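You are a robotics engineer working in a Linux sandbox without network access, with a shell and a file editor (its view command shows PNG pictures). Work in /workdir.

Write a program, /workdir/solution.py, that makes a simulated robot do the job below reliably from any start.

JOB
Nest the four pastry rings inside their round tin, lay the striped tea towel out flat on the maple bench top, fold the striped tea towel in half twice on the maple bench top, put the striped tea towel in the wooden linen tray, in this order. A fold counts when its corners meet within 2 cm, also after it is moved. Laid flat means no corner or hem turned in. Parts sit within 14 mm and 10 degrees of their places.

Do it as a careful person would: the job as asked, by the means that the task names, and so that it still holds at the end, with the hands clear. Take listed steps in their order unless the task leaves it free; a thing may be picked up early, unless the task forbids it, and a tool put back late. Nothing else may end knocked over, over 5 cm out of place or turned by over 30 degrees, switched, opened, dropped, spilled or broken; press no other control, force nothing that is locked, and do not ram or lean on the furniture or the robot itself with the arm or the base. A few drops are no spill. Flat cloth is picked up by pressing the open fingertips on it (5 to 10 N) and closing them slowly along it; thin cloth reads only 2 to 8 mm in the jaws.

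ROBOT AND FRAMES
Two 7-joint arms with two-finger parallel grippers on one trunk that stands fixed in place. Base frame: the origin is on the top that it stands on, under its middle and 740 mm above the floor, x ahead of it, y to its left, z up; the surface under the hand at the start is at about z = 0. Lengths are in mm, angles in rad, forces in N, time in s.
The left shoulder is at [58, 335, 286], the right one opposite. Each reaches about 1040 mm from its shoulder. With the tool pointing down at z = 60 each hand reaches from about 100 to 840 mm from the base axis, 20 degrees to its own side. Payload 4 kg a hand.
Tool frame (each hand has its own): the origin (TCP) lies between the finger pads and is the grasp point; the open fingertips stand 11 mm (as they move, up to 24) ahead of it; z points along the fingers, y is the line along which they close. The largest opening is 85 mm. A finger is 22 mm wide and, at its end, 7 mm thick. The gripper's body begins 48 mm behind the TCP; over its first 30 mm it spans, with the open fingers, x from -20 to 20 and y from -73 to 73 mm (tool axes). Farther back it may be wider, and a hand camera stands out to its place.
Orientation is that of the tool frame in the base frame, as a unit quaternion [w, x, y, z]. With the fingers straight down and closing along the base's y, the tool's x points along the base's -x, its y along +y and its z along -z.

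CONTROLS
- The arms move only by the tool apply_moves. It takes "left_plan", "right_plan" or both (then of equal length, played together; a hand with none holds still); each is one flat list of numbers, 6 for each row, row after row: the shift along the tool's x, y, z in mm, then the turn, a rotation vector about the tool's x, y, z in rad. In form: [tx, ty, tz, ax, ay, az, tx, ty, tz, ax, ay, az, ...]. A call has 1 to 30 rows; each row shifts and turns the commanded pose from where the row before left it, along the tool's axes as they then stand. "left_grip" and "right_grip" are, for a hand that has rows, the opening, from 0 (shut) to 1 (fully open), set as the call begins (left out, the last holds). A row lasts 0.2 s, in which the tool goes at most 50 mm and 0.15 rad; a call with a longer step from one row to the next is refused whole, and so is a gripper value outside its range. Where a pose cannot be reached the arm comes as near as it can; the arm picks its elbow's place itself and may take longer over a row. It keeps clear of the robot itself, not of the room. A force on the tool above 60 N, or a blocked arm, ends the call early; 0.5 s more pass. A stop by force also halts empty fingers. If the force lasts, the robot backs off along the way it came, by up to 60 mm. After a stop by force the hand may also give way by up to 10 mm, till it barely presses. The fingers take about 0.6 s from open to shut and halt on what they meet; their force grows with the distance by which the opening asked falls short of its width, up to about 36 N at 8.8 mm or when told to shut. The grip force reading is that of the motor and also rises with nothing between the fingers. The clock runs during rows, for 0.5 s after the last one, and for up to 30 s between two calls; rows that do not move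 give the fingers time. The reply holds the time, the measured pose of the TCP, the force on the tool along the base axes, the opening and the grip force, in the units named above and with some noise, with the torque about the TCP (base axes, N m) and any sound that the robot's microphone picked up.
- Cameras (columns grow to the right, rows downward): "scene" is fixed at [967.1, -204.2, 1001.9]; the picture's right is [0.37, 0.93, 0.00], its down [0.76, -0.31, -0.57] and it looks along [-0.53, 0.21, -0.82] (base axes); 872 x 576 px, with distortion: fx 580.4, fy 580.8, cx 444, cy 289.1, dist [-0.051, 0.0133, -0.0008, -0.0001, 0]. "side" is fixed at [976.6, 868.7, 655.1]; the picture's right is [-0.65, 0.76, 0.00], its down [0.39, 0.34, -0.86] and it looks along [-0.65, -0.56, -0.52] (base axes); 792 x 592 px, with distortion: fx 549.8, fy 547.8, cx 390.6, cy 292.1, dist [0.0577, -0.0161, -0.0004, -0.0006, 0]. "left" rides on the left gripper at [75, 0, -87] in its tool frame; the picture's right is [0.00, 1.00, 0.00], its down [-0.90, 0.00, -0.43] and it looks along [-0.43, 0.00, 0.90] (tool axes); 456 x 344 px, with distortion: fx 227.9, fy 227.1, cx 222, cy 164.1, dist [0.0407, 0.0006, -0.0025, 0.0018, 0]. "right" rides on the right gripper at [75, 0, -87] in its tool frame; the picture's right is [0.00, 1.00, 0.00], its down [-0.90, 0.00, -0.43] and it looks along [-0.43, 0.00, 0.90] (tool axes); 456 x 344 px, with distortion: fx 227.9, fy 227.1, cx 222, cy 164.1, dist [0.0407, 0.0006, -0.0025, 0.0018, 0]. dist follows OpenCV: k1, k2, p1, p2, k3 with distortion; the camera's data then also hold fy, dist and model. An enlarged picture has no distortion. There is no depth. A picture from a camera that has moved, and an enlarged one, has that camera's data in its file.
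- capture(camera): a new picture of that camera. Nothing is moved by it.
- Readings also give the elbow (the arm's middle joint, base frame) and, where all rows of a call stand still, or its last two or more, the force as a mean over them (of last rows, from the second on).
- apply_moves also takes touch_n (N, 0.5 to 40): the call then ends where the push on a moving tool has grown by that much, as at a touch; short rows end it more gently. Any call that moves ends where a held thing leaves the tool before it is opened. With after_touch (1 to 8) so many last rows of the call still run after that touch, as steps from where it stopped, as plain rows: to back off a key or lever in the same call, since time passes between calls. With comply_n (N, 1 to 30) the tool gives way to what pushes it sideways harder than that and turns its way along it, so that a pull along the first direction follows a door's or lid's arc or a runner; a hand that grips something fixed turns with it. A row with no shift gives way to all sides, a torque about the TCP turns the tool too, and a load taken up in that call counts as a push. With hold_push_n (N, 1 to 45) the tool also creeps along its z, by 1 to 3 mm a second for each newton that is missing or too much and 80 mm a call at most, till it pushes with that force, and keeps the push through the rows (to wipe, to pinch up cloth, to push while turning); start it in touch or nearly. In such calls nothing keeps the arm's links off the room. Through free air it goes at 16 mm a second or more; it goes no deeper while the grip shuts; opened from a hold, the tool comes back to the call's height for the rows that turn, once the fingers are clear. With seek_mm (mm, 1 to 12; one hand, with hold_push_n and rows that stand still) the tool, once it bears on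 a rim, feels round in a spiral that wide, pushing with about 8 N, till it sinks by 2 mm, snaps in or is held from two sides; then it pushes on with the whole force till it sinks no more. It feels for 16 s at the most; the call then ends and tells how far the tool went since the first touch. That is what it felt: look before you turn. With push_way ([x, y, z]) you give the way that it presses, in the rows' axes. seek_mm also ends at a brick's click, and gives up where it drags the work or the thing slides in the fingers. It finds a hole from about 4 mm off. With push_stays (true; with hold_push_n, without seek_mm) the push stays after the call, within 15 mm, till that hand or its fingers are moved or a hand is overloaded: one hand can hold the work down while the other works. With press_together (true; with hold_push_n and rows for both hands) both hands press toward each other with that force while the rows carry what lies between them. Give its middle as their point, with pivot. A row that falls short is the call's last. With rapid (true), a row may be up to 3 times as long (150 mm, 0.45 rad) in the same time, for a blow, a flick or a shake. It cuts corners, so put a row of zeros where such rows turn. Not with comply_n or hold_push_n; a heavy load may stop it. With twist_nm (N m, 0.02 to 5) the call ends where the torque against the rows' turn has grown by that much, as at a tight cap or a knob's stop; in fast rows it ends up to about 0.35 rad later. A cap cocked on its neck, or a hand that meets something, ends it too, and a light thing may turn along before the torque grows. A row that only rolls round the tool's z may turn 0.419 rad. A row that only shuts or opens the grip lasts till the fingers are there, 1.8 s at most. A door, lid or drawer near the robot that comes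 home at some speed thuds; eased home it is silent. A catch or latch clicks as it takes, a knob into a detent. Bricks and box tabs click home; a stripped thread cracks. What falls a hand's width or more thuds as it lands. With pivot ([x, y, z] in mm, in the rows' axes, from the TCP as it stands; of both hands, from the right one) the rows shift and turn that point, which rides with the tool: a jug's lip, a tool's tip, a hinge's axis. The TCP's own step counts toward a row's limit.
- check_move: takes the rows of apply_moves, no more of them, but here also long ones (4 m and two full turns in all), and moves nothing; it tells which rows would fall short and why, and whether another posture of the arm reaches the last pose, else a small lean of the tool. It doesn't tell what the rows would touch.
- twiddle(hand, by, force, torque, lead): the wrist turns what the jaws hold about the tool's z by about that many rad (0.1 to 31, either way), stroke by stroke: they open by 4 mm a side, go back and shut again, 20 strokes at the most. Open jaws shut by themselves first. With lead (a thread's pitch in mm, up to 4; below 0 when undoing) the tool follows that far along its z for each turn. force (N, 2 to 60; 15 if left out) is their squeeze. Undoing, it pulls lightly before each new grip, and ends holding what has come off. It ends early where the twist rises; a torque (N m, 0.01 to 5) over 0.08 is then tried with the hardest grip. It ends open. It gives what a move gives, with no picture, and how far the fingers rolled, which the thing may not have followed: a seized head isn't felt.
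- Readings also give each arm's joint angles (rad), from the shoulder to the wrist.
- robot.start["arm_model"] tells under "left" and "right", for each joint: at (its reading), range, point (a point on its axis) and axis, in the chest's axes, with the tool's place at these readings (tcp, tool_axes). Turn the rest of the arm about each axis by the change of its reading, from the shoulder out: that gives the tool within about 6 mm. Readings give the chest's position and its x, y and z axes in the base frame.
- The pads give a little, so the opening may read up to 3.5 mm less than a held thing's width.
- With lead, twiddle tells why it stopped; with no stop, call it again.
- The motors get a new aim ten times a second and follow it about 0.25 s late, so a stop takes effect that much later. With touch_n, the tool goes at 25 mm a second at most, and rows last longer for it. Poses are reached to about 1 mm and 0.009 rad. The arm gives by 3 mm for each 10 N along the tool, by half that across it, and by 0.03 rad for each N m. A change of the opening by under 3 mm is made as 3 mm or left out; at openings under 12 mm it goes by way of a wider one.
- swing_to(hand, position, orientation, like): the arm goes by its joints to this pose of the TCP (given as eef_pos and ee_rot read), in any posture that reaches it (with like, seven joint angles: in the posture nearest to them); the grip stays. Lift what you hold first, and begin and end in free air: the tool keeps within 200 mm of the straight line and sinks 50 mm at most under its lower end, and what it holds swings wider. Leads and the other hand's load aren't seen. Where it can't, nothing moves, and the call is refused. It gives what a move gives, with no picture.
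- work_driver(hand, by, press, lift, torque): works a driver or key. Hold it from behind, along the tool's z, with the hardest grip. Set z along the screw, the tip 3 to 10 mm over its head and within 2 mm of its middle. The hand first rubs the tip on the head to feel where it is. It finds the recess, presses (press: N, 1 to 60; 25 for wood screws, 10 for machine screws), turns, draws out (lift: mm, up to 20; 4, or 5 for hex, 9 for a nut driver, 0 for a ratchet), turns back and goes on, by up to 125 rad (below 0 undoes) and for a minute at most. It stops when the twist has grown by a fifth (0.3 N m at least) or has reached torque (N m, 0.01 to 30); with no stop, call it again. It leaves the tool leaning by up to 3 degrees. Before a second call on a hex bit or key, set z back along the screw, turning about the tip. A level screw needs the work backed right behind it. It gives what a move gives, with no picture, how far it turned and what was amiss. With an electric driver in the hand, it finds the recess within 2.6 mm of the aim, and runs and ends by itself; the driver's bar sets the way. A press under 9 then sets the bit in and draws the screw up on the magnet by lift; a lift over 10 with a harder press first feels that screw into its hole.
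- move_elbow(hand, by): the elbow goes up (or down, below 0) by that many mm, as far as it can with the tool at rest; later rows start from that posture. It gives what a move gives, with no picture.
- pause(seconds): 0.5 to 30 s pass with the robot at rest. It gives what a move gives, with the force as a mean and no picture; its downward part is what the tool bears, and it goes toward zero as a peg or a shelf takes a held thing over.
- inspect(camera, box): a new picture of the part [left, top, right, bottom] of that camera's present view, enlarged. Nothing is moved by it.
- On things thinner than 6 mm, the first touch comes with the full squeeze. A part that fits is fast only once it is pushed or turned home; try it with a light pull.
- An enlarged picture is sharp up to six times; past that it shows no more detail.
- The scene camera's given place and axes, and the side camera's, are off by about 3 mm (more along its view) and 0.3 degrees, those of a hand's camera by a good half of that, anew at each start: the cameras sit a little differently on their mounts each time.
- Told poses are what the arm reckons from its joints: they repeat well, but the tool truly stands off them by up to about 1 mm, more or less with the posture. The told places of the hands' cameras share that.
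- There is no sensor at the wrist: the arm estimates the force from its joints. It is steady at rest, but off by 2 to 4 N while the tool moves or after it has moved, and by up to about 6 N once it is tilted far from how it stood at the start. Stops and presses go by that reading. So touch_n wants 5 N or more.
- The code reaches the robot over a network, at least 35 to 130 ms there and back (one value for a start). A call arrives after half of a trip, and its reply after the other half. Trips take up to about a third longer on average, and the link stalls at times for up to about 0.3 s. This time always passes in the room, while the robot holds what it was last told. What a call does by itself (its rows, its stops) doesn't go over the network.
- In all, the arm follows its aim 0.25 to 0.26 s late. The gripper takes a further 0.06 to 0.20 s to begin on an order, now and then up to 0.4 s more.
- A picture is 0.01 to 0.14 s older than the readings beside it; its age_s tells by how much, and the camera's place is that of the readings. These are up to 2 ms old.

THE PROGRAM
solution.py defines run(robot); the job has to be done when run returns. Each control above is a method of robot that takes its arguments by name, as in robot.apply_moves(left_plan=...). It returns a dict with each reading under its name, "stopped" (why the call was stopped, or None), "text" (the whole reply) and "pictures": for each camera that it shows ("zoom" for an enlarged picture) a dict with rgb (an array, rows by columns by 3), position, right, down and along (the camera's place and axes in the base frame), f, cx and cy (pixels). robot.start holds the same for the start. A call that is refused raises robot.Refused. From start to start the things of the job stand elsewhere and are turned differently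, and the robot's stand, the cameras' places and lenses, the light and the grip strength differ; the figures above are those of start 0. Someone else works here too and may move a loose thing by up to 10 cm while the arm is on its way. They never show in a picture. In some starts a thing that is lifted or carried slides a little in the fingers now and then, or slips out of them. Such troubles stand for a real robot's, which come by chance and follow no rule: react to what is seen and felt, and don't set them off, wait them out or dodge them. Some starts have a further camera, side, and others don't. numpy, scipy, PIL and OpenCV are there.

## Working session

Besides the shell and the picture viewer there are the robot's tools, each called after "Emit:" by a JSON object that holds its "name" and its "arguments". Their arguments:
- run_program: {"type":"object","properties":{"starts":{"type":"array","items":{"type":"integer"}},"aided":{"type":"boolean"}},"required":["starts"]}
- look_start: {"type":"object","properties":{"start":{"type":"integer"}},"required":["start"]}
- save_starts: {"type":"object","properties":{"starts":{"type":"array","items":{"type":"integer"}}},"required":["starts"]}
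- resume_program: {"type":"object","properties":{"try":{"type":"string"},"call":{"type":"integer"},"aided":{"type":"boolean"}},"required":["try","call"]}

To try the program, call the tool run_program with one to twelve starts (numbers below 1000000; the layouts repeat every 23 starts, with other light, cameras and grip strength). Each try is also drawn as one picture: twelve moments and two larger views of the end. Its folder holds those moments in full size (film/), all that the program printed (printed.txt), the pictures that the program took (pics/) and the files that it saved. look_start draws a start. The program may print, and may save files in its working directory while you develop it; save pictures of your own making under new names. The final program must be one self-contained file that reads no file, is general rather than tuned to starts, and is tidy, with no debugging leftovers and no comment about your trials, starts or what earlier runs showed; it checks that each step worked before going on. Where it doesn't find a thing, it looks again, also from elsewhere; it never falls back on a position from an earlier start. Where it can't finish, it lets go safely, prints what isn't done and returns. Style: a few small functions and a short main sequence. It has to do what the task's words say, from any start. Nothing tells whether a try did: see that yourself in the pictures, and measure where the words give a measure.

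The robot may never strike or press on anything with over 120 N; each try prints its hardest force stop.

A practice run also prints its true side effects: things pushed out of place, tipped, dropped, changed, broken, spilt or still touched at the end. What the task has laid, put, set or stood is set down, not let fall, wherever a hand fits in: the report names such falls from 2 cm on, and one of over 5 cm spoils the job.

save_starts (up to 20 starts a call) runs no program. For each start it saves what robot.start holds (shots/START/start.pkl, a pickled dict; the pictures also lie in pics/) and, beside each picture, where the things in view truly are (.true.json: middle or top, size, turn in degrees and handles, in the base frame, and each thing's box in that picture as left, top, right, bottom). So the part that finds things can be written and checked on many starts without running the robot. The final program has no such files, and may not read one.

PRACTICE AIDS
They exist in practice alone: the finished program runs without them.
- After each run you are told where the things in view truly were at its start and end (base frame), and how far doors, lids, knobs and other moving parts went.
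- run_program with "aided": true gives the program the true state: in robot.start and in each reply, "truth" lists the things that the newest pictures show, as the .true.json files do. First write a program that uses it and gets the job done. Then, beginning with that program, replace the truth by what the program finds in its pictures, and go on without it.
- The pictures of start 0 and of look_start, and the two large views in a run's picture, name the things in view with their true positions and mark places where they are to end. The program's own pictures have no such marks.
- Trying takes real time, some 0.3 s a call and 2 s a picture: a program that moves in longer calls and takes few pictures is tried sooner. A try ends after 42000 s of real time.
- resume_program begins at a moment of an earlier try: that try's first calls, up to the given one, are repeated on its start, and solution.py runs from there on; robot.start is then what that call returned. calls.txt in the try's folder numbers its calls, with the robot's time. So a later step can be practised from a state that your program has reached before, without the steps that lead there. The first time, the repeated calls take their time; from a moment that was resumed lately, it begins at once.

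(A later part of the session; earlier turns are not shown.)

```bash
cd /workdir && cat src/50_towel.py
```

```text
# ---------------------------------------------------------------- handling cloth

Pinch = namedtuple("Pinch", "opening force thinnest thickest")  # with the openings that tell of a good hold

CORNER_PINCHES = (Pinch(56, 8, 1.75, 7), Pinch(62, 10, 1.4, 7))
SHEET_PINCH, HEMS_PINCH, CREASE_PINCH = Pinch(42, 8, 1.4, 7), Pinch(42, 10, 3.2, 6.5), Pinch(80, 8, 4, 16)
CORNER_INSET = 42


def level_lean(hand, at, yaw):
    """The lean that the arm needs at a place on the bench, taken so that both fingertips stay level."""
    out = at - SHOULDERS[hand][:2]
    share = heading(yaw) @ unit(out)
    return heading(yaw) * least_lean(norm(out), 0) / np.copysign(max(abs(share), 0.5), share)


def press(bot, spots, opening, force, lean=(0, 0), **options):
    """Set the open fingertips on the cloth and press; spots give each hand's place and yaw."""
    bot.follow({hand: [fingertips(hand, at, 80, yaw, opening),
                       fingertips(hand, at, 15, yaw, opening, level_lean(hand, at, yaw) + lean)]
                for hand, (at, yaw) in spots.items()}, grips=dict.fromkeys(spots, opening))
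    bot.grip(dict.fromkeys(spots, opening), 7, hold_push_n=force, **options)


def slant_for(drop, opening):
    """The lean that puts one fingertip so much lower than the other."""
    return drop / (opening + 7)


def work_fingers(bot, stills, first, last, force, drop=0):
    """Close or open the fingers slowly along the cloth.

    Each hand's `still` points to a finger that stays put; the other one keeps lower than that by `drop`."""
    openings = np.linspace(first, last, 1 + max(5, int(np.ceil(abs(first - last) / 9.5))))
    for before, after in zip(openings, openings[1:]):
        ways = {}
        for hand, still in stills.items():
            pose, more = bot.pose(hand), slant_for(drop, after) - slant_for(drop, before)
            axes = turned(-more * at_height(across(still), 0)) @ pose.axes
            tips = tips_of(pose, before) + at_height(still, 0) * (before - after) / 2
            ways[hand] = [Pose(tips - tip_length(before) * axes[:, 2], axes)]
        bot.send(bot.route(ways, 48), dict.fromkeys(stills, after), hold_push_n=force)


def shut_and_lift(bot, hands, kind):
    """Gives the hands without a good hold."""
    bot.grip(dict.fromkeys(hands, 0))
    for _ in range(2):
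        jammed = [hand for hand in hands if bot.opening(hand) > kind.thickest]
        if jammed:
            bot.shift(dict.fromkeys(jammed, 2 * UP), grips={hand: bot.opening(hand) + 5 for hand in jammed})
            bot.grip(dict.fromkeys(jammed, 0))
    bot.shift(dict.fromkeys(hands, 18 * UP))
    return [hand for hand in hands if not bot.has_cloth(hand) or bot.opening(hand) < kind.thinnest]


def gather(bot, hands, kind):
    """Push up a ridge between the pressing fingers and take it; gives the hands without a good hold."""
    work_fingers(bot, dict.fromkeys(hands, (0, 0)), kind.opening, max(kind.thickest, 9), kind.force)
    bot.shift(dict.fromkeys(hands, 5 * UP))
    return shut_and_lift(bot, hands, kind)


def pinch(bot, spots, kind):
    press(bot, spots, kind.opening, kind.force)
    return gather(bot, list(spots), kind)


def pinch_corners(bot, corners, inset=CORNER_INSET):
    """Take corners, each given with its direction into the cloth; the fingers close along that."""
    for deeper, kind in zip((0, 12), CORNER_PINCHES):
        empty = pinch(bot, {hand: (tip + (inset + deeper) * inward, bearing(inward) - SIDE[hand] * np.pi / 2)
                            for hand, (tip, inward) in corners.items()}, kind)
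        corners = {hand: corners[hand] for hand in empty}
        if not corners:
            return
    raise Trouble("the fingers did not get hold of a corner of the towel")


def carry(bot, hold, way, step=48, rest=0, lean=None):
    """Move hands as one through places, heights and turns; the hold gives each hand's offset and yaw."""
    bot.follow({hand: [fingertips(hand, at + rotated(offset, turn), z, yaw + turn, 0, lean) for at, z, turn in way]
                for hand, (offset, yaw) in hold.items()}, step, rest=rest)
    if not all(map(bot.has_cloth, hold)):
        raise Trouble("the towel slipped out of the fingers")


def release(bot, hands, opening=40):
    bot.grip(dict.fromkeys(hands, opening))
    bot.shift(dict.fromkeys(hands, 70 * UP), 25)


def abreast(span, splay=0.0):
    """The hold of hands side by side, turned so that the cloth leads off forward (splay above 0) or backward."""
    return {hand: (np.array([0, SIDE[hand] * span / 2]), -np.pi + SIDE[hand] * splay) for hand in HANDS}


def spots_of(hold, at, turn=0.0):
    return {hand: (at + rotated(offset, turn), yaw + turn) for hand, (offset, yaw) in hold.items()}


def stretch(bot, at, z, splay, least, most):
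    """Draw the hands apart until the cloth between them is taut; gives their span."""
    def span():
        return norm(tips_of(bot.pose("left")) - tips_of(bot.pose("right")))

    carry(bot, abreast(min(span() - 10, least), splay), [(at, z, 0)])
    stopped = bot.shift({hand: [0, SIDE[hand] * (most - span()) / 2, 0] for hand in HANDS}, 3.5, touch_n=6)
    if stopped and "as much as was asked" not in stopped:
        raise Trouble(stopped)
    return span() - 6


def slide_cloth(bot, span, start, goal, widen):
    """Press on cloth with both hands and slide it from one place and turn to another, smoothing it sideways."""
    press(bot, spots_of(abreast(span), *start), 40, 8)
    bot.send(bot.route({hand: [fingertips(hand, at, tips_of(bot.pose(hand), 40)[2], yaw, 40, level_lean(hand, at, yaw))]
                        for hand, (at, yaw) in spots_of(abreast(span + widen), *goal).items()}, 8), hold_push_n=8)
    bot.shift(dict.fromkeys(HANDS, 8 * UP))
    release(bot, HANDS, 50)


def see_towel(bot, hand, at, distance=480, size=(400, 640), z=2, others=None):
    """The towel from above; the view widens and moves on if it isn't there."""
    others = [other for other in HANDS if other != hand] if others is None else others
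    for aside in (0, 150, -150):
        cloth = find_cloth(look_down(bot, hand, np.add(at, (0, aside)), distance, size, others), z)
        if cloth:
            return cloth
        distance, size = 520, (500, 800)
    raise Trouble("the towel is nowhere to be seen")


def set_cloth_down(bot, y):
    """Lower what the hands still hold onto the free stretch of the bench, and let go of it."""
    for _ in range(2):
        tips = {hand: tips_of(bot.pose(hand)) for hand in HANDS if bot.has_cloth(hand)}
        if tips:
            with suppress(Trouble):
                bot.park([hand for hand in HANDS if hand not in tips])
            middle = np.mean(list(tips.values()), 0)
            hold = {hand: (0.95 * (tips[hand] - middle)[:2], lean_and_yaw(hand, bot.pose(hand))[1]) for hand in tips}
            with suppress(Trouble):
                carry(bot, hold, [(middle[:2], max(middle[2], 240), 0), ((340, y), 240, 0), ((470, y), 25, 0)], 35)
                release(bot, hold)
    for hand in filter(bot.has_cloth, HANDS):
        with suppress(Trouble):
            bot.feel(hand, (25 - tips_of(bot.pose(hand))[2]) * UP, 5)
        release(bot, [hand])
    with suppress(Trouble):
        bot.park(HANDS)


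# ---------------------------------------------------------------- spreading the towel

FLAT_X = BENCH_FRONT - 16 - TOWEL_SHORT / 2  # the middle of the flat towel


def trail(bot, holder, y):
    """Let the towel hang from one hand and draw it across the bench; gives its tail, which is always a corner."""
    hold, side = {holder: (np.zeros(2), -np.pi)}, SIDE[holder]
    end = np.array([400, y + 215 * side])
    for lower in (0, 130, 230):
        way = [((x, y + aside * side), z - lower, 0)
               for x, aside, z in ((420, -185, 555), (410, -30, 420), (400, 120, 310), (400, 215, 290))]
        carry(bot, hold, [((430, y + 30 * side), 330, 0), way[0]], rest=3)
        carry(bot, hold, way[1:], rest=1)
        cloth = find_cloth(look_down(bot, OTHER[holder], (410, y - 110 * side), 300, (260, 300)), 2)
        if cloth and norm(cloth.outline - end).max() > 200:
            tip, inward = cloth_tip(cloth, norm(cloth.outline - end))
            return tip, unit(inward + unit(end - tip))
        bot.park([OTHER[holder]])
    raise Trouble("the towel hangs in a bundle")


def take_diagonal(bot, y):
    """Pass the towel from hand to hand by its tail until the hands hold opposite corners; gives their span."""
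    holder = next(filter(bot.has_cloth, HANDS))
    try:
        for _ in range(8):
            if bot.has_cloth(OTHER[holder]):
                release(bot, [OTHER[holder]])
            bot.park([OTHER[holder]])
            pinch_corners(bot, {OTHER[holder]: trail(bot, holder, y)}, CORNER_INSET - 4)
            span = stretch(bot, (360, y - 10), 320, 0, 380, 490)
            if span > 360:
                return span
            holder = OTHER[holder]
        raise Trouble("the towel stays tangled")
    except Trouble:
        set_cloth_down(bot, y)
        raise


def take_long_hem(bot, span, y):
    """Lay the towel down as two flaps behind its diagonal, and move one hand on to the upper flap's corner."""
    hold = abreast(span - 14)
    carry(bot, hold, [((260, y - 10), 315, 0)], rest=4)
    carry(bot, hold, [((x, y - 10), z, 0) for x, z in ((290, 240), (430, 120), (530, 50))], 35)
    overlap = np.array([450, y - 10])
    flaps = find_cloth(bot.look("scene", at_height(rect_outline(Rect(overlap, 0, (300, 400))), 10)), 10)
    hand = "left" if flaps and np.prod(stripe_direction(flaps, overlap, 55)) < 0 else "right"
    carry(bot, {hand: hold[hand]}, [((530, y - 10 - 20 * SIDE[hand]), 25, 0)])
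    release(bot, [hand])
    cloth = see_towel(bot, hand, (370, y - 10 + 60 * SIDE[hand]), 400, (340, 400), others=())
    pinch_corners(bot, {hand: cloth_tip(cloth, cloth.outline @ unit([-1, 0.35 * SIDE[hand]]))})


def lay_inward(bot, y):
    """Draw the towel in over the bench's edge, which smooths its far part, and set the held corners down."""
    hold = abreast(stretch(bot, (420, y), 330, np.pi / 4, 350, 430), np.pi / 4)
    carry(bot, hold, [((620, y), 320, 0)], rest=2)
    carry(bot, hold, [((x, y), z, 0) for x, z in ((610, 180), (450, 60), (315, 40), (325, 9))], 35)
    bot.grip(dict.fromkeys(HANDS, 0), 4, hold_push_n=8)
    work_fingers(bot, {hand: heading(-SIDE[hand] * np.pi / 4) for hand in HANDS}, 4, 62, 8)
    bot.shift(dict.fromkeys(HANDS, 70 * UP))


def corner_of(sheet, k):
    corner = sheet.corners[k]
    return corner, unit(unit(sheet.hems[k] - corner) + unit(sheet.hems[k - 1] - corner))


def lay_outward(bot, y):
    """Draw the towel outward until the held corners hang free beyond the bench's edge."""
    hold = abreast(stretch(bot, (420, y), 330, -np.pi / 4, 350, 430), -np.pi / 4)
    carry(bot, hold, [((220, y), 335, 0)], rest=3)
    carry(bot, hold, [((x, y), z, 0) for x, z in ((330, 275), (440, 160), (550, 50), (BENCH_FRONT + 25, 8))], 35)
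    release(bot, HANDS)


def draw_into_place(bot, sheet, y):
    near, turn = sheet.corners[1:3].mean(0), bearing(sheet.corners[1] - sheet.corners[2]) - np.pi / 2
    slide_cloth(bot, 320, (near + 32 * heading(turn), turn), (np.array([FLAT_X - TOWEL_SHORT / 2 + 32, y]), 0), 8)


def smooth_corner(bot, sheet, k):
    """Stroke a pleat out of a corner by opening the fingers over it."""
    hand, (corner, inward), missing = HANDS[k // 2], corner_of(sheet, k), min(sheet.missing[k], 22)
    press(bot, {hand: (corner + (missing + 33) * inward, easy_yaw(hand, corner, bearing(inward) + np.pi / 2))}, 36, 7)
    work_fingers(bot, {hand: inward}, 36, 52 + missing, 7)
    bot.shift({hand: 60 * UP})


def lies_open(sheet):
    """Whether the towel lies as one sheet, with its length across the bench."""
    return (cloth_area(sheet.cloth) > 0.58 * TOWEL_LONG * TOWEL_SHORT and all(side_lengths(sheet) > (200, 390) * 2)
            and abs(stripe_direction(sheet.cloth, sheet.hems.mean(0), 100)[1]) > 0.9)


def lies_square(sheet, size, slack):
    return max(*sheet.missing, *np.abs(side_lengths(sheet) - np.tile(size, 2))) < slack


def spread_towel(bot, y):
    """Gives the towel once it lies flat in its place."""
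    draws, relays, strokes = 2, 1, 1
    while bot.has_time():
        if any(map(bot.has_cloth, HANDS)):
            take_long_hem(bot, take_diagonal(bot, y), y)
            lay_inward(bot, y)
            draws, relays, strokes = 2, 3, 0
        sheet = fit_sheet(see_towel(bot, "left", (FLAT_X, y)))
        is_open, is_flat = lies_open(sheet), lies_square(sheet, (TOWEL_SHORT, TOWEL_LONG), 10)
        overhangs = np.any((sheet.corners[[0, 3], 0] > BENCH_FRONT - 3) & (side_lengths(sheet)[::2] < TOWEL_SHORT - 6))
        if is_open and draws and (overhangs or is_flat and norm(sheet.hems.mean(0) - (FLAT_X, y)) > 30):
            draw_into_place(bot, sheet, y)
            draws -= 1
        elif is_open and is_flat:
            return sheet
        elif is_open and strokes and sheet.missing.max() > 8:
            smooth_corner(bot, sheet, np.argmax(sheet.missing))
            strokes -= 1
        elif is_open and relays and sheet.missing[[0, 3]].max() < 18:
            pinch_corners(bot, {"left": corner_of(sheet, 0), "right": corner_of(sheet, 3)})
            (lay_outward if relays % 2 else lay_inward)(bot, y)
            draws, relays, strokes = 2, relays - 1, 1
        else:
            pinch_corners(bot, {"left": free_corner(sheet.cloth, y)})
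    raise Trouble("the towel would not lie flat")


# ---------------------------------------------------------------- folding the towel

DOUBLED_SIZE, FOLDED_SIZE = (TOWEL_SHORT + 3, TOWEL_LONG / 2), (TOWEL_SHORT / 2 + 2, TOWEL_LONG / 2 + 3)
FIRST_FOLD_BIAS = np.array([[0, -2.4], [0, -2.8]])  # the upper layer tends to come out longer


class Misfold(Trouble):
    """The corners of a fold do not meet; the topmost of them is the one to take the towel up by."""

    def __init__(self, text, corner):
        super().__init__(text)
        self.corner = corner


def stripe_inset(sheet):
    """How far the flat towel's first stripe runs from its near hem, which ends up on top of both folds."""
    near, far = sheet.hems[[1, 3]]
    return first_stripe(sheet.cloth, near, unit(far - near)) - (norm(far - near) - TOWEL_SHORT) / 2 - 1


def top_shortfall(sheet, k, stripe):
    """How far the top layer ends short of those under it at corner k, as its stripe tells."""
    beside = sheet.corners[k] + 30 * unit(sheet.corners[k - 1] - sheet.corners[k])
    return first_stripe(sheet.cloth, beside, unit(sheet.corners[k + 1] - sheet.corners[k])) - stripe


def hold_along(a, b, insets):
    """The middle between the left hand near a and the right one near b, and their hold on a ridge that joins them."""
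    a, b, yaw = a + insets[0] * unit(b - a), b + insets[1] * unit(a - b), bearing(a - b) - np.pi
    return (a + b) / 2, {"left": ((a - b) / 2, yaw), "right": ((b - a) / 2, yaw)}


def lay_doubled(bot, hold, length, ridge, way, turn, slant=0):
    """Lower cloth that hangs from a ridge, drawing it along until the ridge is at its place, and let go.

    Fingers that slant back along the cloth bend it less, so that its layers end level with each other."""
    start, low = ridge - way * (length + 35), 9 + 18 * slant
    lean = -slant * way if slant else None
    carry(bot, hold, [(start, length + 20, turn)], 35, 4, lean)
    carry(bot, hold, [(start + 10 * way, length, turn), (ridge - 25 * way, max(22, low + 5), turn), (ridge, low, turn)],
          25, 0, lean)
    bot.grip(dict.fromkeys(hold, 24))
    bot.follow({hand: [fingertips(hand, ridge + rotated(offset, turn) + 55 * np.sin(slant) * way, z, yaw + turn, 24, lean)
                       for z, lean in ((low + 55 * np.cos(slant), -0.75 * slant * way if slant else None), (120, None))]
                for hand, (offset, yaw) in hold.items()}, 25)


def fold_across(bot, sheet, y):
    """Lift the towel by the line between its long hems' middles and lay it down doubled."""
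    middle, length = np.array([FLAT_X, y]), TOWEL_LONG / 2
    far, near = sheet.hems[[3, 1]] + FIRST_FOLD_BIAS
    at, hold = hold_along(far, near, (18, 18))
    if pinch(bot, spots_of(hold, at), SHEET_PINCH):
        raise Trouble("the fingers did not get hold of the towel's middle")
    carry(bot, hold, [(at, 0.7 * length, 0)], 30)
    lay_doubled(bot, hold, length, middle + (0, length / 2 - 10), heading(np.pi / 2), -bearing(far - near))
    sheet = fit_sheet(see_towel(bot, "left", middle, 480, (400, 340), 5))
    if not lies_square(sheet, DOUBLED_SIZE, 12):
        raise Misfold("the corners of the first fold do not meet", corner_of(sheet, 2))
    return sheet


def take_middle_line(bot, spots):
    """Pin the open hems and raise the first crease, so that both layers arch up between the fingers that pin them."""
    (crease, yaw), (hems, _) = spots["left"], spots["right"]
    if all(pinch(bot, {"left": spots["left"]}, kind) for kind in (SHEET_PINCH, CORNER_PINCHES[0])):
        raise Trouble("the fingers did not get hold of the first crease")
    press(bot, {"right": spots["right"]}, HEMS_PINCH.opening, HEMS_PINCH.force, push_stays=True)
    bot.move("left", *[fingertips("left", hems + (crease - hems) * np.cos(slope), norm(crease - hems) * np.sin(slope), yaw)
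                       for slope in (0.17, 0.35)], step=20)
    work_fingers(bot, {"right": (0, 0)}, HEMS_PINCH.opening, 14, HEMS_PINCH.force)
    if shut_and_lift(bot, ["right"], HEMS_PINCH):
        raise Trouble("the fingers did not get hold of both open hems")


def fold_along(bot, sheet, y, stripe):
    """Lift the doubled towel by the line from its crease to its open hems and lay it down doubled again."""
    middle, length, way = np.array([290, y + 10]), TOWEL_SHORT / 2, heading(-0.17)
    crease, hem = sheet.hems[[0, 2]]
    at, hold = hold_along(crease, hem, (10, 11))
    take_middle_line(bot, spots_of(hold, at))
    carry(bot, hold, [(at, length + 20, 0)], 20)
    lay_doubled(bot, hold, length, middle + way * (length / 2 - 10), way, bearing(across(way)) - bearing(crease - hem),
                slant=1.05)
    sheet = fit_sheet(see_towel(bot, "left", middle, 350, (280, 360), 7))
    if not (lies_square(sheet, FOLDED_SIZE, 12) and -5 < top_shortfall(sheet, 2, stripe) < 17):
        raise Misfold("the corners of the second fold do not meet", corner_of(sheet, 2))
    return sheet


# ---------------------------------------------------------------- the towel into the tray

FOLDED_HANG = 101  # how far the folded towel trails behind the fingers that hold its crease
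TRAY_SLANT = 0.7


def take_crease(bot, sheet):
    """Push the folded edge up against a finger that rests on the towel, so that no layer slides, and take it."""
    at, hold = hold_along(sheet.corners[0], sheet.corners[3], (26, 26))
    inward = across(unit(sheet.corners[0] - sheet.corners[3]))
    opening, force, drop = CREASE_PINCH.opening, CREASE_PINCH.force, 4
    press(bot, spots_of(hold, at + (opening / 2 - 8) * inward), opening, force, slant_for(drop, opening) * inward)
    work_fingers(bot, dict.fromkeys(HANDS, inward), opening, 14, force, drop)
    bot.shift(dict.fromkeys(HANDS, at_height(4 * inward, 0)), grips=dict.fromkeys(HANDS, 0))
    if shut_and_lift(bot, HANDS, CREASE_PINCH):
        raise Trouble("the fingers did not get hold of the folded towel")
    return at + (opening - 15) * inward, hold, inward


def move_folded(bot, sheet, tray):
    """Draw the towel by its crease over the bench and the tray's left wall, so that its layers never hang loose.

    The pinch draws the top layer in; fingers that slant ahead give it that length back."""
    at, hold, inward = take_crease(bot, sheet)
    way = -rect_axes(tray)[1]
    turn, rim = bearing(way) - bearing(-inward), tray.at - way * (TRAY_SIZE[1] - TRAY_WALL) / 2
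    bend, start = crossing((at, inward), (rim, way)), rim - 55 * way
    end = tray.at + (FOLDED_HANG - TOWEL_SHORT / 4) * way
    carry(bot, hold, [((1 - t) ** 2 * at + 2 * t * (1 - t) * bend + t ** 2 * start, 20, turn * t)
                      for t in np.linspace(0.2, 1, 5)], 20)
    carry(bot, hold, [(rim + ahead * way, z, turn) for ahead, z in ((-25, 47), (45, 47), (90, 36))]
          + [(end, TRAY_FLOOR + 20, turn)], 20, lean=TRAY_SLANT * way)
    carry(bot, hold, [(end, TRAY_FLOOR + 9, turn)], 20)
    release(bot, hold)


def nudge(bot, sheet, shift, turn):
    """Press on the folded towel near the side that is to lead, and slide it by a shift and a turn about its middle."""
    middle, yaw = sheet.hems.mean(0), bearing(sheet.hems[1] - sheet.hems[3])
    lead = 45 * unit(shift)
    press(bot, {"right": (middle + lead, yaw)}, 60, 8)
    pose = bot.pose("right")
    goal = Pose(pose.at + at_height(shift + 2 * unit(shift) + rotated(lead, turn) - lead, 0), turned(turn * UP) @ pose.axes)
    bot.send(bot.route({"right": [goal]}, 5), hold_push_n=8)
    bot.shift({"right": 70 * UP}, 25)


def lay_in_tray(bot, sheet, tray, stripe):
    move_folded(bot, sheet, tray)
    for _ in range(4):
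        bot.park(["left"])
        tray = measure_tray(bot)
        sheet = fit_sheet(see_towel(bot, "right", tray.at, 400, (340, 340), TRAY_FLOOR + 7))
        if not (lies_square(sheet, FOLDED_SIZE[::-1], 14) and -5 < top_shortfall(sheet, 1, stripe) < 18):
            raise Misfold("the towel did not stay folded in the tray", corner_of(sheet, 1))
        shift, turn = tray.at - sheet.hems.mean(0), tray.angle - bearing(sheet.hems[3] - sheet.hems[1])
        if norm(shift) < 9 and abs(turn) < 0.12:
            return
        nudge(bot, sheet, shift, turn)
    raise Trouble("the towel would not lie in the middle of the tray")


def take_up_again(bot, bench, corner):
    """Lift a badly folded towel by its top corner, if that is known, and clear the bench for spreading it."""
    if corner:
        pinch_corners(bot, {"left": corner})
        carry(bot, {"left": (np.zeros(2), -np.pi)}, [(corner[0], 380, 0), ((420, bench.folding_y + 60), 540, 0)])
    elif not bench.has_room:
        set_cloth_down(bot, bench.folding_y)
    if not bench.has_room:
        bench.make_room()


def put_towel_away(bot, bench):
    corner = None
    for tries_left in reversed(range(8)):
        try:
            take_up_again(bot, bench, corner)
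            sheet = spread_towel(bot, bench.middle)
            stripe = stripe_inset(sheet)
            sheet = fold_across(bot, sheet, bench.folding_y)
            sheet = fold_along(bot, sheet, bench.folding_y, stripe)
            return lay_in_tray(bot, sheet, bench.bring_tray(), stripe)
        except Trouble as trouble:
            if not (tries_left and bot.has_time()):
                set_cloth_down(bot, bench.folding_y)
                raise
            print("Beginning again with the towel:", trouble)
            corner = trouble.corner if isinstance(trouble, Misfold) else None
```

```bash
cd /workdir && cat src/27_cloth.py src/45_tray.py src/80_main.py src/90_debug.py mk.sh dev/q6.py dev/hooks.py; cat dev/xlib.py | head -120
```

```text
Cloth = namedtuple("Cloth", "plan mask outline")
Sheet = namedtuple("Sheet", "cloth corners hems missing")  # from the far left corner and the left hem on, anticlockwise


def find_cloth(picture, z):
    plan = Plan([picture], (110, -620), (BENCH_FRONT, 560), z, 1.5)
    mask = towel_mask(plan)
    if mask.sum() * plan.step ** 2 < 4000:
        return None
    contour = max(cv2.findContours(mask.astype(np.uint8), cv2.RETR_EXTERNAL, cv2.CHAIN_APPROX_NONE)[0], key=len)[:, 0]
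    return Cloth(plan, mask, plan.points[contour[:, 1], contour[:, 0]])


def cloth_area(cloth):
    return cloth.mask.sum() * cloth.plan.step ** 2


def cloth_near(cloth, at, radius):
    points = cloth.plan.points[cloth.mask]
    return points[norm(points - at) < radius]


def cloth_tip(cloth, score):
    """The outline's point with the highest score, and the direction from it into the cloth."""
    tip = cloth.outline[np.argmax(score)]
    return tip, unit(cloth_near(cloth, tip, 60).mean(0) - tip)


def free_corner(cloth, y):
    """The point of a heap, in easy reach of the left hand, that sticks out farthest and is most like a square corner."""
    filled = cv2.filter2D(cloth.mask.astype(np.float32), -1, disc(30 / cloth.plan.step).astype(np.float32))
    share = cloth.plan.read(filled, cloth.outline) / disc(30 / cloth.plan.step).sum()
    awkward = (np.abs(norm(cloth.outline - SHOULDERS["left"][:2]) - 480) > 240) | (cloth.outline[:, 0] > BENCH_FRONT - 4)
    awkward |= np.abs(cloth.outline[:, 1] - y) > TOWEL_LONG / 2 + 40
    out = norm(cloth.outline - cloth.plan.points[cloth.mask].mean(0))
    return cloth_tip(cloth, out - 300 * np.abs(share - 0.25) - 200 * awkward)


def hem_line(outline, a, b, first, last):
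    """A point on, and the direction of, the outline along the given stretch of the way from a to b."""
    along, aside = ((outline - a) @ np.array([unit(b - a), across(unit(b - a))]).T).T
    points = outline[(along > first) & (along < last) & (np.abs(aside) < 50)]
    if len(points) < 8:
        return a, unit(b - a)
    line = cv2.fitLine(points.astype(np.float32), cv2.DIST_L1, 0, 0.01, 0.01).ravel().astype(float)
    return line[2:], line[:2]


def crossing(one, other):
    return one[0] + one[1] * ((other[0] - one[0]) @ across(other[1])) / (one[1] @ across(other[1]) + 1e-9)


def fit_sheet(cloth):
    """Cloth as a four-sided sheet: where its hems would meet, their middles, and how much of each corner is missing."""
    outline = cloth.outline
    angle = (np.radians(cv2.minAreaRect(outline.astype(np.float32))[2]) + np.pi / 4) % (np.pi / 2) - np.pi / 4
    corners = [outline[np.argmax(outline @ heading(angle + np.pi / 4 + k * np.pi / 2))] for k in range(4)]
    for _ in range(2):
        corners = [crossing(*(hem_line(outline, a, b, 25, 0.45 * norm(b - a)) for b in (corners[k - 1], corners[k - 3])))
                   for k, a in enumerate(corners)]
    hems = [crossing(hem_line(outline, a, b, 0.35 * norm(b - a), 0.65 * norm(b - a)), ((a + b) / 2, across(unit(b - a))))
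            for a, b in zip(corners, corners[1:] + corners)]
    return Sheet(cloth, np.array(corners), np.array(hems), np.array([norm(outline - at).min() for at in corners]))


def side_lengths(sheet):
    return norm(sheet.corners - sheet.hems) + norm(np.roll(sheet.corners, -1, 0) - sheet.hems)


def stripe_direction(cloth, at, radius):
    """The way the stripes run around a place."""
    blue = cv2.GaussianBlur(cloth.plan.masks["blue"].astype(np.float32), (0, 0), 2)
    slopes = np.stack(np.gradient(blue), -1)[norm(cloth.plan.points - at) < radius]
    return np.linalg.eigh(slopes.T @ slopes)[1][:, 0]


def first_stripe(cloth, hem, inward):
    """How far in from a point on a long hem the first whole stripe runs."""
    steps = np.arange(22, 110, 0.5)
    strip = hem + steps[:, None, None] * inward + np.arange(-12, 13, 3)[:, None] * across(inward)
    labels, count = ndimage.label(cloth.plan.read(cloth.plan.masks["blue"], strip).mean(1) > 0.5)
    return steps[labels == 1].mean() if count else np.inf




# ---------------------------------------------------------------- the tray

TRAY_WALL = 8
EASY_Y = 105  # where across the bench both hands work best together
ROOM = TOWEL_LONG / 2 + np.array([38, 22, 50])  # wanted from the flat towel's middle to the tray, board and tin


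def look_down(bot, hand, at, distance, size, others=()):
    """A picture of a stretch of the bench from above, with the other hands named taken out of the way."""
    tips = tips_of(view_pose(at_height(at, 0), distance, -np.pi))
    bot.rise([hand, *others], TRAVEL_HEIGHT)
    bot.unwind([hand, *others])
    ways = {other: [parked(other)] for other in others}
    bot.follow({**ways, hand: [fingertips(hand, tips, tips[2], -np.pi)]}, grips={hand: MAX_OPENING}, rest=1)
    return bot.look(hand, at_height(rect_outline(Rect(np.asarray(at, float)[:2], 0, size)), 10))


def measure_wooden(bot, hand, finder, places):
    """The tray or the board, by a hand's camera."""
    for place in places:
        found = finder([look_down(bot, hand, place, 520, (460, 560))])
        if found:
            return found
    raise Trouble("the tray or the board is nowhere to be seen")


def measure_tray(bot):
    tray = measure_wooden(bot, "right", find_tray, [(380, -290), (380, -150), (420, -420)])
    return tray._replace(angle=(tray.angle + np.pi / 2) % np.pi - np.pi / 2)


def slide_tray(bot, tray, shift):
    """Take the tray by the middle of its left wall and slide it over the bench."""
    wall = tray.at + rect_axes(tray)[1] * (TRAY_SIZE[1] - TRAY_WALL) / 2
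    nearest = norm(np.linspace(wall, wall + shift, 8) - SHOULDERS["right"][:2]).min()
    lean = 1.1 * least_lean(nearest, TRAY_HEIGHT) * rect_axes(tray)[0]
    bot.move("right", fingertips("right", wall, 90, tray.angle - np.pi, 30),
             fingertips("right", wall, TRAY_HEIGHT + 8, tray.angle - np.pi, 30, lean), grip=30)
    if bot.feel("right", -22 * UP, 5):
        raise Trouble("the fingers met the tray's rim")
    bot.grip({"right": 0})
    held = TRAY_WALL - 4 < bot.opening("right") < TRAY_WALL + 3
    if held:
        bot.shift({"right": at_height(shift, 0)}, 15)
    bot.grip({"right": 24})
    bot.rise(["right"], TRAVEL_HEIGHT)
    if not held:
        raise Trouble("the fingers did not get hold of the tray")


def side_toward_towel(rect, sign):
    outline = rect_outline(rect)
    return sign * np.max(sign * outline[outline[:, 0] > BENCH_FRONT - TOWEL_SHORT - 30, 1])


class Bench:
    """The free stretch of the bench beside the tray, and how far the tray was slid to widen it."""

    def __init__(self, bot):
        self.bot, self.slid, self.middle, self.tray_aside, self.has_room = bot, np.zeros(2), EASY_Y, None, False

    @property
    def folding_y(self):
        return np.clip(EASY_Y, self.middle - 95, self.middle + 95)

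    def move_tray(self, tray, shift):
        slide_tray(self.bot, tray, shift)
        moved = measure_tray(self.bot)
        self.slid = self.slid + (shift if norm(moved.at - tray.at - shift) > 25 else moved.at - tray.at)
        return moved

    def plan_room(self):
        """Find a place for the tray that leaves room for the flat towel."""
        tin = survey_rings(self.bot, "red").tin
        board = measure_wooden(self.bot, "left", find_board, [(420, 440), (420, 300), (420, 560)])
        tray = measure_tray(self.bot)
        high = min(side_toward_towel(board, -1) - ROOM[1], tin[1] - TIN_DIAMETER / 2 - ROOM[2])
        spare = high - side_toward_towel(tray, 1) - ROOM[0]
        self.middle, self.tray_aside = high - max(spare, 0) / 2, tray.at
        if spare < -8:
            self.tray_aside = tray.at + (max(135 - rect_corners(tray)[:, 0].min(), 0), spare)
        return tray

    def slide_tray_to(self, tray, place, slack):
        for _ in range(3):
            if norm(place - tray.at) < slack:
                return tray
            try:
                tray = self.move_tray(tray, place - tray.at)
            except Trouble:
                tray = measure_tray(self.bot)
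        raise Trouble("the tray would not slide")

    def make_room(self):
        tray = self.plan_room() if self.tray_aside is None else measure_tray(self.bot)
        self.slide_tray_to(tray, self.tray_aside, 12)
        self.has_room = True

    def bring_tray(self):
        """Slide the tray beside the folded towel, where both hands can work in it."""
        self.has_room = False
        return self.slide_tray_to(measure_tray(self.bot), np.array([395, self.folding_y - 310]), 25)

    def restore(self):
        for _ in range(3):
            if norm(self.slid) < 10:
                return
            with suppress(Trouble):
                self.move_tray(measure_tray(self.bot), -self.slid)
        raise Trouble("the tray is not back in its place")


# ---------------------------------------------------------------- the job

def attempt(steps):
    """Take named steps in order; at the first that fails, print it and those after it as not done."""
    for number, step in enumerate(steps.values()):
        try:
            step()
        except Trouble as trouble:
            print(f"Not done, because {trouble}:", "; ".join(list(steps)[number:]))
            return


def run(robot):
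    bot = Bot(robot)
    bench = Bench(bot)
    attempt({"get ready": bot.calibrate,
             "nest the rings in their tin": lambda: nest_rings(bot),
             "lay the towel flat, fold it twice and put it in the tray": lambda: put_towel_away(bot, bench)})
    attempt({"slide the tray back to its place": bench.restore})
    attempt({"take the hands clear": lambda: bot.park(HANDS)})


# ================= development only
import builtins, functools, pickle, time, traceback
_log = open('log.txt', 'w'); _S = {'n': 0, 'pics': []}
def _fmt(v):
    if isinstance(v, Round): return f"R({np.round(v.at,1).tolist()} t{np.degrees(tilt(v.axis)):.0f})"
    if isinstance(v, Pose): return f"P({np.round(v.at).tolist()})"
    if isinstance(v, Rect): return f"Rect({np.round(v.at).tolist()} {np.degrees(v.angle):.1f} {np.round(v.size).tolist()})"
    if isinstance(v, np.ndarray): return str(np.round(v, 1).tolist()) if v.size < 17 else f'arr{v.shape}'
    if isinstance(v, dict): return 'pic' if 'rgb' in v else '{' + ','.join(f'{k}:{_fmt(x)}' for k, x in v.items()) + '}'
    if isinstance(v, (list, tuple)): return '[' + ','.join(map(_fmt, v[:8])) + ']'
    if isinstance(v, (float, np.floating)): return f'{v:.2f}'
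    if isinstance(v, (Bot, Plan)): return ''
    return str(v)
def log(*a): builtins.print(f"[{_S['n']}|{_S.get('t',0):.0f}]", *map(_fmt, a), file=_log, flush=True)
def print(*a): log("PRINT", *a)
def _truth(name):
    for o in _S.get('truth', []):
        if name in o['name'] and 'centre' in o:
            if 'own_corners' in o: return {k: v for k, v in o.items() if k not in ('box', 'name', 'corners', 'centre')}
            return o['centre'], o['tilt']
class _Spy:
    def __init__(s, r):
        s.r = r; s.start = r.start; s.Refused = r.Refused
        if len(s.start.get('pictures') or {}) < 3:
            reps = {c: r.capture(camera=c) for c in ('left', 'right', 'scene')}
            s.start = dict(r.start if 'left_eef_pos' in r.start else r.pause(seconds=0.5), pictures={c: p['pictures'][c] for c, p in reps.items()}, truth=reps['scene'].get('truth'))
    def __getattr__(s, name):
        def call(**kw):
            rep = getattr(s.r, name)(**kw); _S['n'] += 1
            if 't' in rep: _S['t'] = rep['t']
            if rep.get('truth'): _S['truth'] = rep['truth']
            extra = [l for l in rep['text'].split('\n') if not l.startswith(('left_', 'right_', 'chest', 't:', 'stops so far', 'left joints', 'right joints'))]
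            if name == 'apply_moves':
                log('   mv', *[f"{h[0]}{np.round(rep[h+'_eef_pos']).astype(int).tolist()} F{np.round(rep[h+'_ft_force']).astype(int).tolist()} w{rep[h+'_grip_width']}/{rep[h+'_grasp_force']} j{np.round(rep[h+'_joint angles'][:3],1).tolist()}".replace(', ', ',') for h in HANDS if h + '_plan' in kw], len(kw.get('left_plan', kw.get('right_plan'))) // 6, *extra)
            elif name not in ('capture', 'inspect'): log('   ', name, *extra)
            return rep
        return call
def _trace(name, truth=None):
    f = globals().get(name)
    if f is None: return
    @functools.wraps(f)
    def g(*a, **k):
        if truth is None: log('>', name, *a)
        try: r = f(*a, **k)
        except Trouble as e: log('! ', name, str(e)); raise
        if truth is not None or r is not None: log('<', name, r, *([] if not truth else ['TRUE', _truth(truth(a))]))
        return r
    globals()[name] = g
_look = Bot.look
def _look2(s, camera, around=None):
    p = _look(s, camera, around)
    pickle.dump(dict(p, clear=p['clear'].astype(np.uint8), camera=camera, truth=_S.get('truth')), open(f"p{_S['n']:03d}.pkl", 'wb')); return p
Bot.look = _look2
for _n in ('survey_rings', 'level_tin', 'stand_up', 'nest_ring', 'let_go_of_ring', 'set_down'): _trace(_n)
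_trace('fit_tin', lambda a: 'round tin'); _trace('fit_ring', lambda a: a[1] + ' pastry'); _trace('ring_in_tin', lambda a: a[2] + ' pastry'); _trace('mount_error', 0); _trace('slid_down', 0); _trace('fit_level_tin', lambda a: 'round tin'); _trace('lower_into_tin')
_run = run
def run(robot):
    t0 = time.time()
    try: _run(_Spy(robot))
    except Exception: log(traceback.format_exc()); builtins.print(traceback.format_exc().strip().split('\n')[-1][:120])
    log('real', time.time() - t0)
#!/bin/bash
cd /workdir; if [ "$1" = final ]; then cat src/[1-8]*.py > solution.py; else cat src/[1-9]*.py "$@" > solution.py; fi; python3 -m py_compile solution.py; date

PATIENCE = 800
for _n in ('take_middle_line', 'nudge', 'take_up_again'): _step(_n)
_trace('top_shortfall', 0); _trace('stripe_inset', 0)
V['aided'] = 1
_fmt0 = _fmt
def _fmt(v): return '' if isinstance(v, (Sheet, Cloth, Bench)) else _fmt0(v)
_carry3 = carry
def carry(bot, hold, way, step=48, rest=0, lean=None):
    if V.get('tray') == 1: state(bot, 'T0'); V['tray'] = 2
    _carry3(bot, hold, way, step, rest, lean)
    if V.get('tray'): state(bot, f"T{V['tray']} w{bot.opening('left')},{bot.opening('right')}"); V['tray'] += 1
_mf = move_folded
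def move_folded(*a):
    V['tray'] = 1
    try: _mf(*a)
    finally: V['tray'] = 0
_nudge = nudge
def nudge(bot, sheet, shift, turn): log('NUDGE', shift, np.degrees(turn)); _nudge(bot, sheet, shift, turn)

V = {}
_find_cloth = find_cloth
def find_cloth(picture, z):
    cl = _find_cloth(picture, z)
    try:
        c, t = tt(); s = fit_sheet(cl)
        gap = max(norm(a - b) for a in c for b in c)
        log('SEEN', f"open {t['lies_open']} top {t['top_z']:.0f} area {cloth_area(cl) / TOWEL_LONG / TOWEL_SHORT:.2f} miss {_c(s.missing)} len {_c(side_lengths(s))} pairs {norm(c[0] - c[1]):.0f},{norm(c[2] - c[3]):.0f} all {gap:.0f}", 'T', _c(c), 'S', _c(s.corners))
    except Exception as e: log('SEEN ?', repr(e))
    return cl
_sal = shut_and_lift
def shut_and_lift(bot, hands, kind):
    n = _S['n']; r = _sal(bot, hands, kind)
    log('PINCH', *[f"{h[0]}{bot.opening(h)}/{bot.readings[h + '_grasp_force']:.0f}" for h in hands], 'jam' * ((_S['n'] - n - 2) // 2))
    return r
_carry = carry
def carry(bot, hold, way, step=48, rest=0, lean=None):
    _carry(bot, hold, way, step, rest, lean)
    if V.get('lay') and V.get('aided'): state(bot, 'hang' if rest else 'laid')
_lay_doubled = lay_doubled
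def lay_doubled(*a, **k):
    V['lay'] = 1
    try: _lay_doubled(*a, **k)
    finally: V['lay'] = 0
def _step(name):
    f = globals()[name]
    def g(*a, **k):
        log('STEP', name + (str(a[2]) if name == 'smooth_corner' else a[1][0].upper() if name == 'trail' else '')); r = f(*a, **k)
        if name == 'stretch': log('span', r)
        if name == 'spread_towel': log('STAGE flat')
        if name == 'nest_rings': log('STAGE room')
        if name == 'lay_in_tray': log('STAGE tray', [o['centre'] for o in _S.get('truth', []) if 'centre' in o and ('towel' in o['name'] or 'tray' in o['name'])])
        return r
    globals()[name] = g
for _n in ('nest_rings', 'spread_towel', 'trail', 'take_long_hem', 'lay_inward', 'lay_outward', 'draw_into_place', 'smooth_corner', 'fold_across', 'fold_along', 'move_folded', 'slide_tray', 'slide_cloth', 'stretch', 'set_cloth_down', 'lay_in_tray'): _step(_n)
_trace('measure_wooden', lambda a: 'linen tray' if a[1] == 'right' else 'drying')

# ---- experiment helpers
_T = []
def tt():
    t = _truth('tea towel') or {'own_corners': np.zeros((4, 3)), 'lies_open': 0, 'top_z': 0}; return np.array(t['own_corners']), t
def _c(a): return str(np.round(a).astype(int).tolist()).replace(' ', '')
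def state(bot, tag=''):
    bot.robot.capture(camera='scene'); c, t = tt()
    log('STATE', tag, f"open {t['lies_open']} top {t['top_z']:.0f} pairs {norm(c[0] - c[1]):.0f},{norm(c[2] - c[3]):.0f} all {max(norm(a - b) for a in c for b in c):.0f}", _c(c)); return c
def snap(bot, cam, centre, w, h, label='', px=300):
    now = bot.camera_now(cam); d = (np.array(centre) - now['position']) @ now['along']
    p = project(now, np.array([centre], float))[0]; size = np.array(bot.robot.start['pictures'][cam]['rgb'].shape[1::-1]); half = np.array([w, h]) / 2 * now['f'] / d
    p = np.clip(p, half, size - half); box = [int(v) for v in (*np.maximum(p - half, 0), *np.minimum(p + half, size))]
    pic = bot.robot.inspect(camera=cam, box=box)['pictures']['zoom']; im = np.ascontiguousarray(pic['rgb'][..., ::-1])
    if pic['down'][2] > 0.3: im = np.ascontiguousarray(im[::-1, ::-1])
    im = cv2.resize(im, (px, int(px * h / w)), interpolation=cv2.INTER_AREA)
    cv2.putText(im, label, (3, 14), 0, 0.45, (0, 0, 255), 1); _T.append(im)
def sheet_out(name, cols):
    if not _T: return
    H = max(i.shape[0] for i in _T); W = max(i.shape[1] for i in _T); rows = -(-len(_T) // cols); out = np.zeros((rows * H, cols * W, 3), np.uint8)
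    for k, i in enumerate(_T): out[k // cols * H:k // cols * H + i.shape[0], k % cols * W:k % cols * W + i.shape[1]] = i
    cv2.imwrite(name + '.png', out); _T.clear()
def swing(bot, hand, pose):
    x, y, z, w = Rotation.from_matrix(pose.axes).as_quat().tolist()
    bot.readings = bot.robot.swing_to(hand=hand, position=pose.at.tolist(), orientation=[w, x, y, z])
def side_view(bot, x, y, z=75):
    s = 0.7071
    for ax in (np.array([[0, -s, -s], [-1, 0, 0], [0, s, -s]]).T, np.array([[0, -s, -s], [1, 0, 0], [0, s, -s]]).T):
        if np.linalg.det(ax) > 0: break
    bot.grip({'right': 85})
    swing(bot, 'right', Pose(np.array([x, y, 220.]), ax))
    p = bot.pose('right'); bot.send({'right': [Pose(p.at + (np.array([x, y, z]) - p.at) * t, p.axes) for t in np.linspace(0, 1, 6)]})
```

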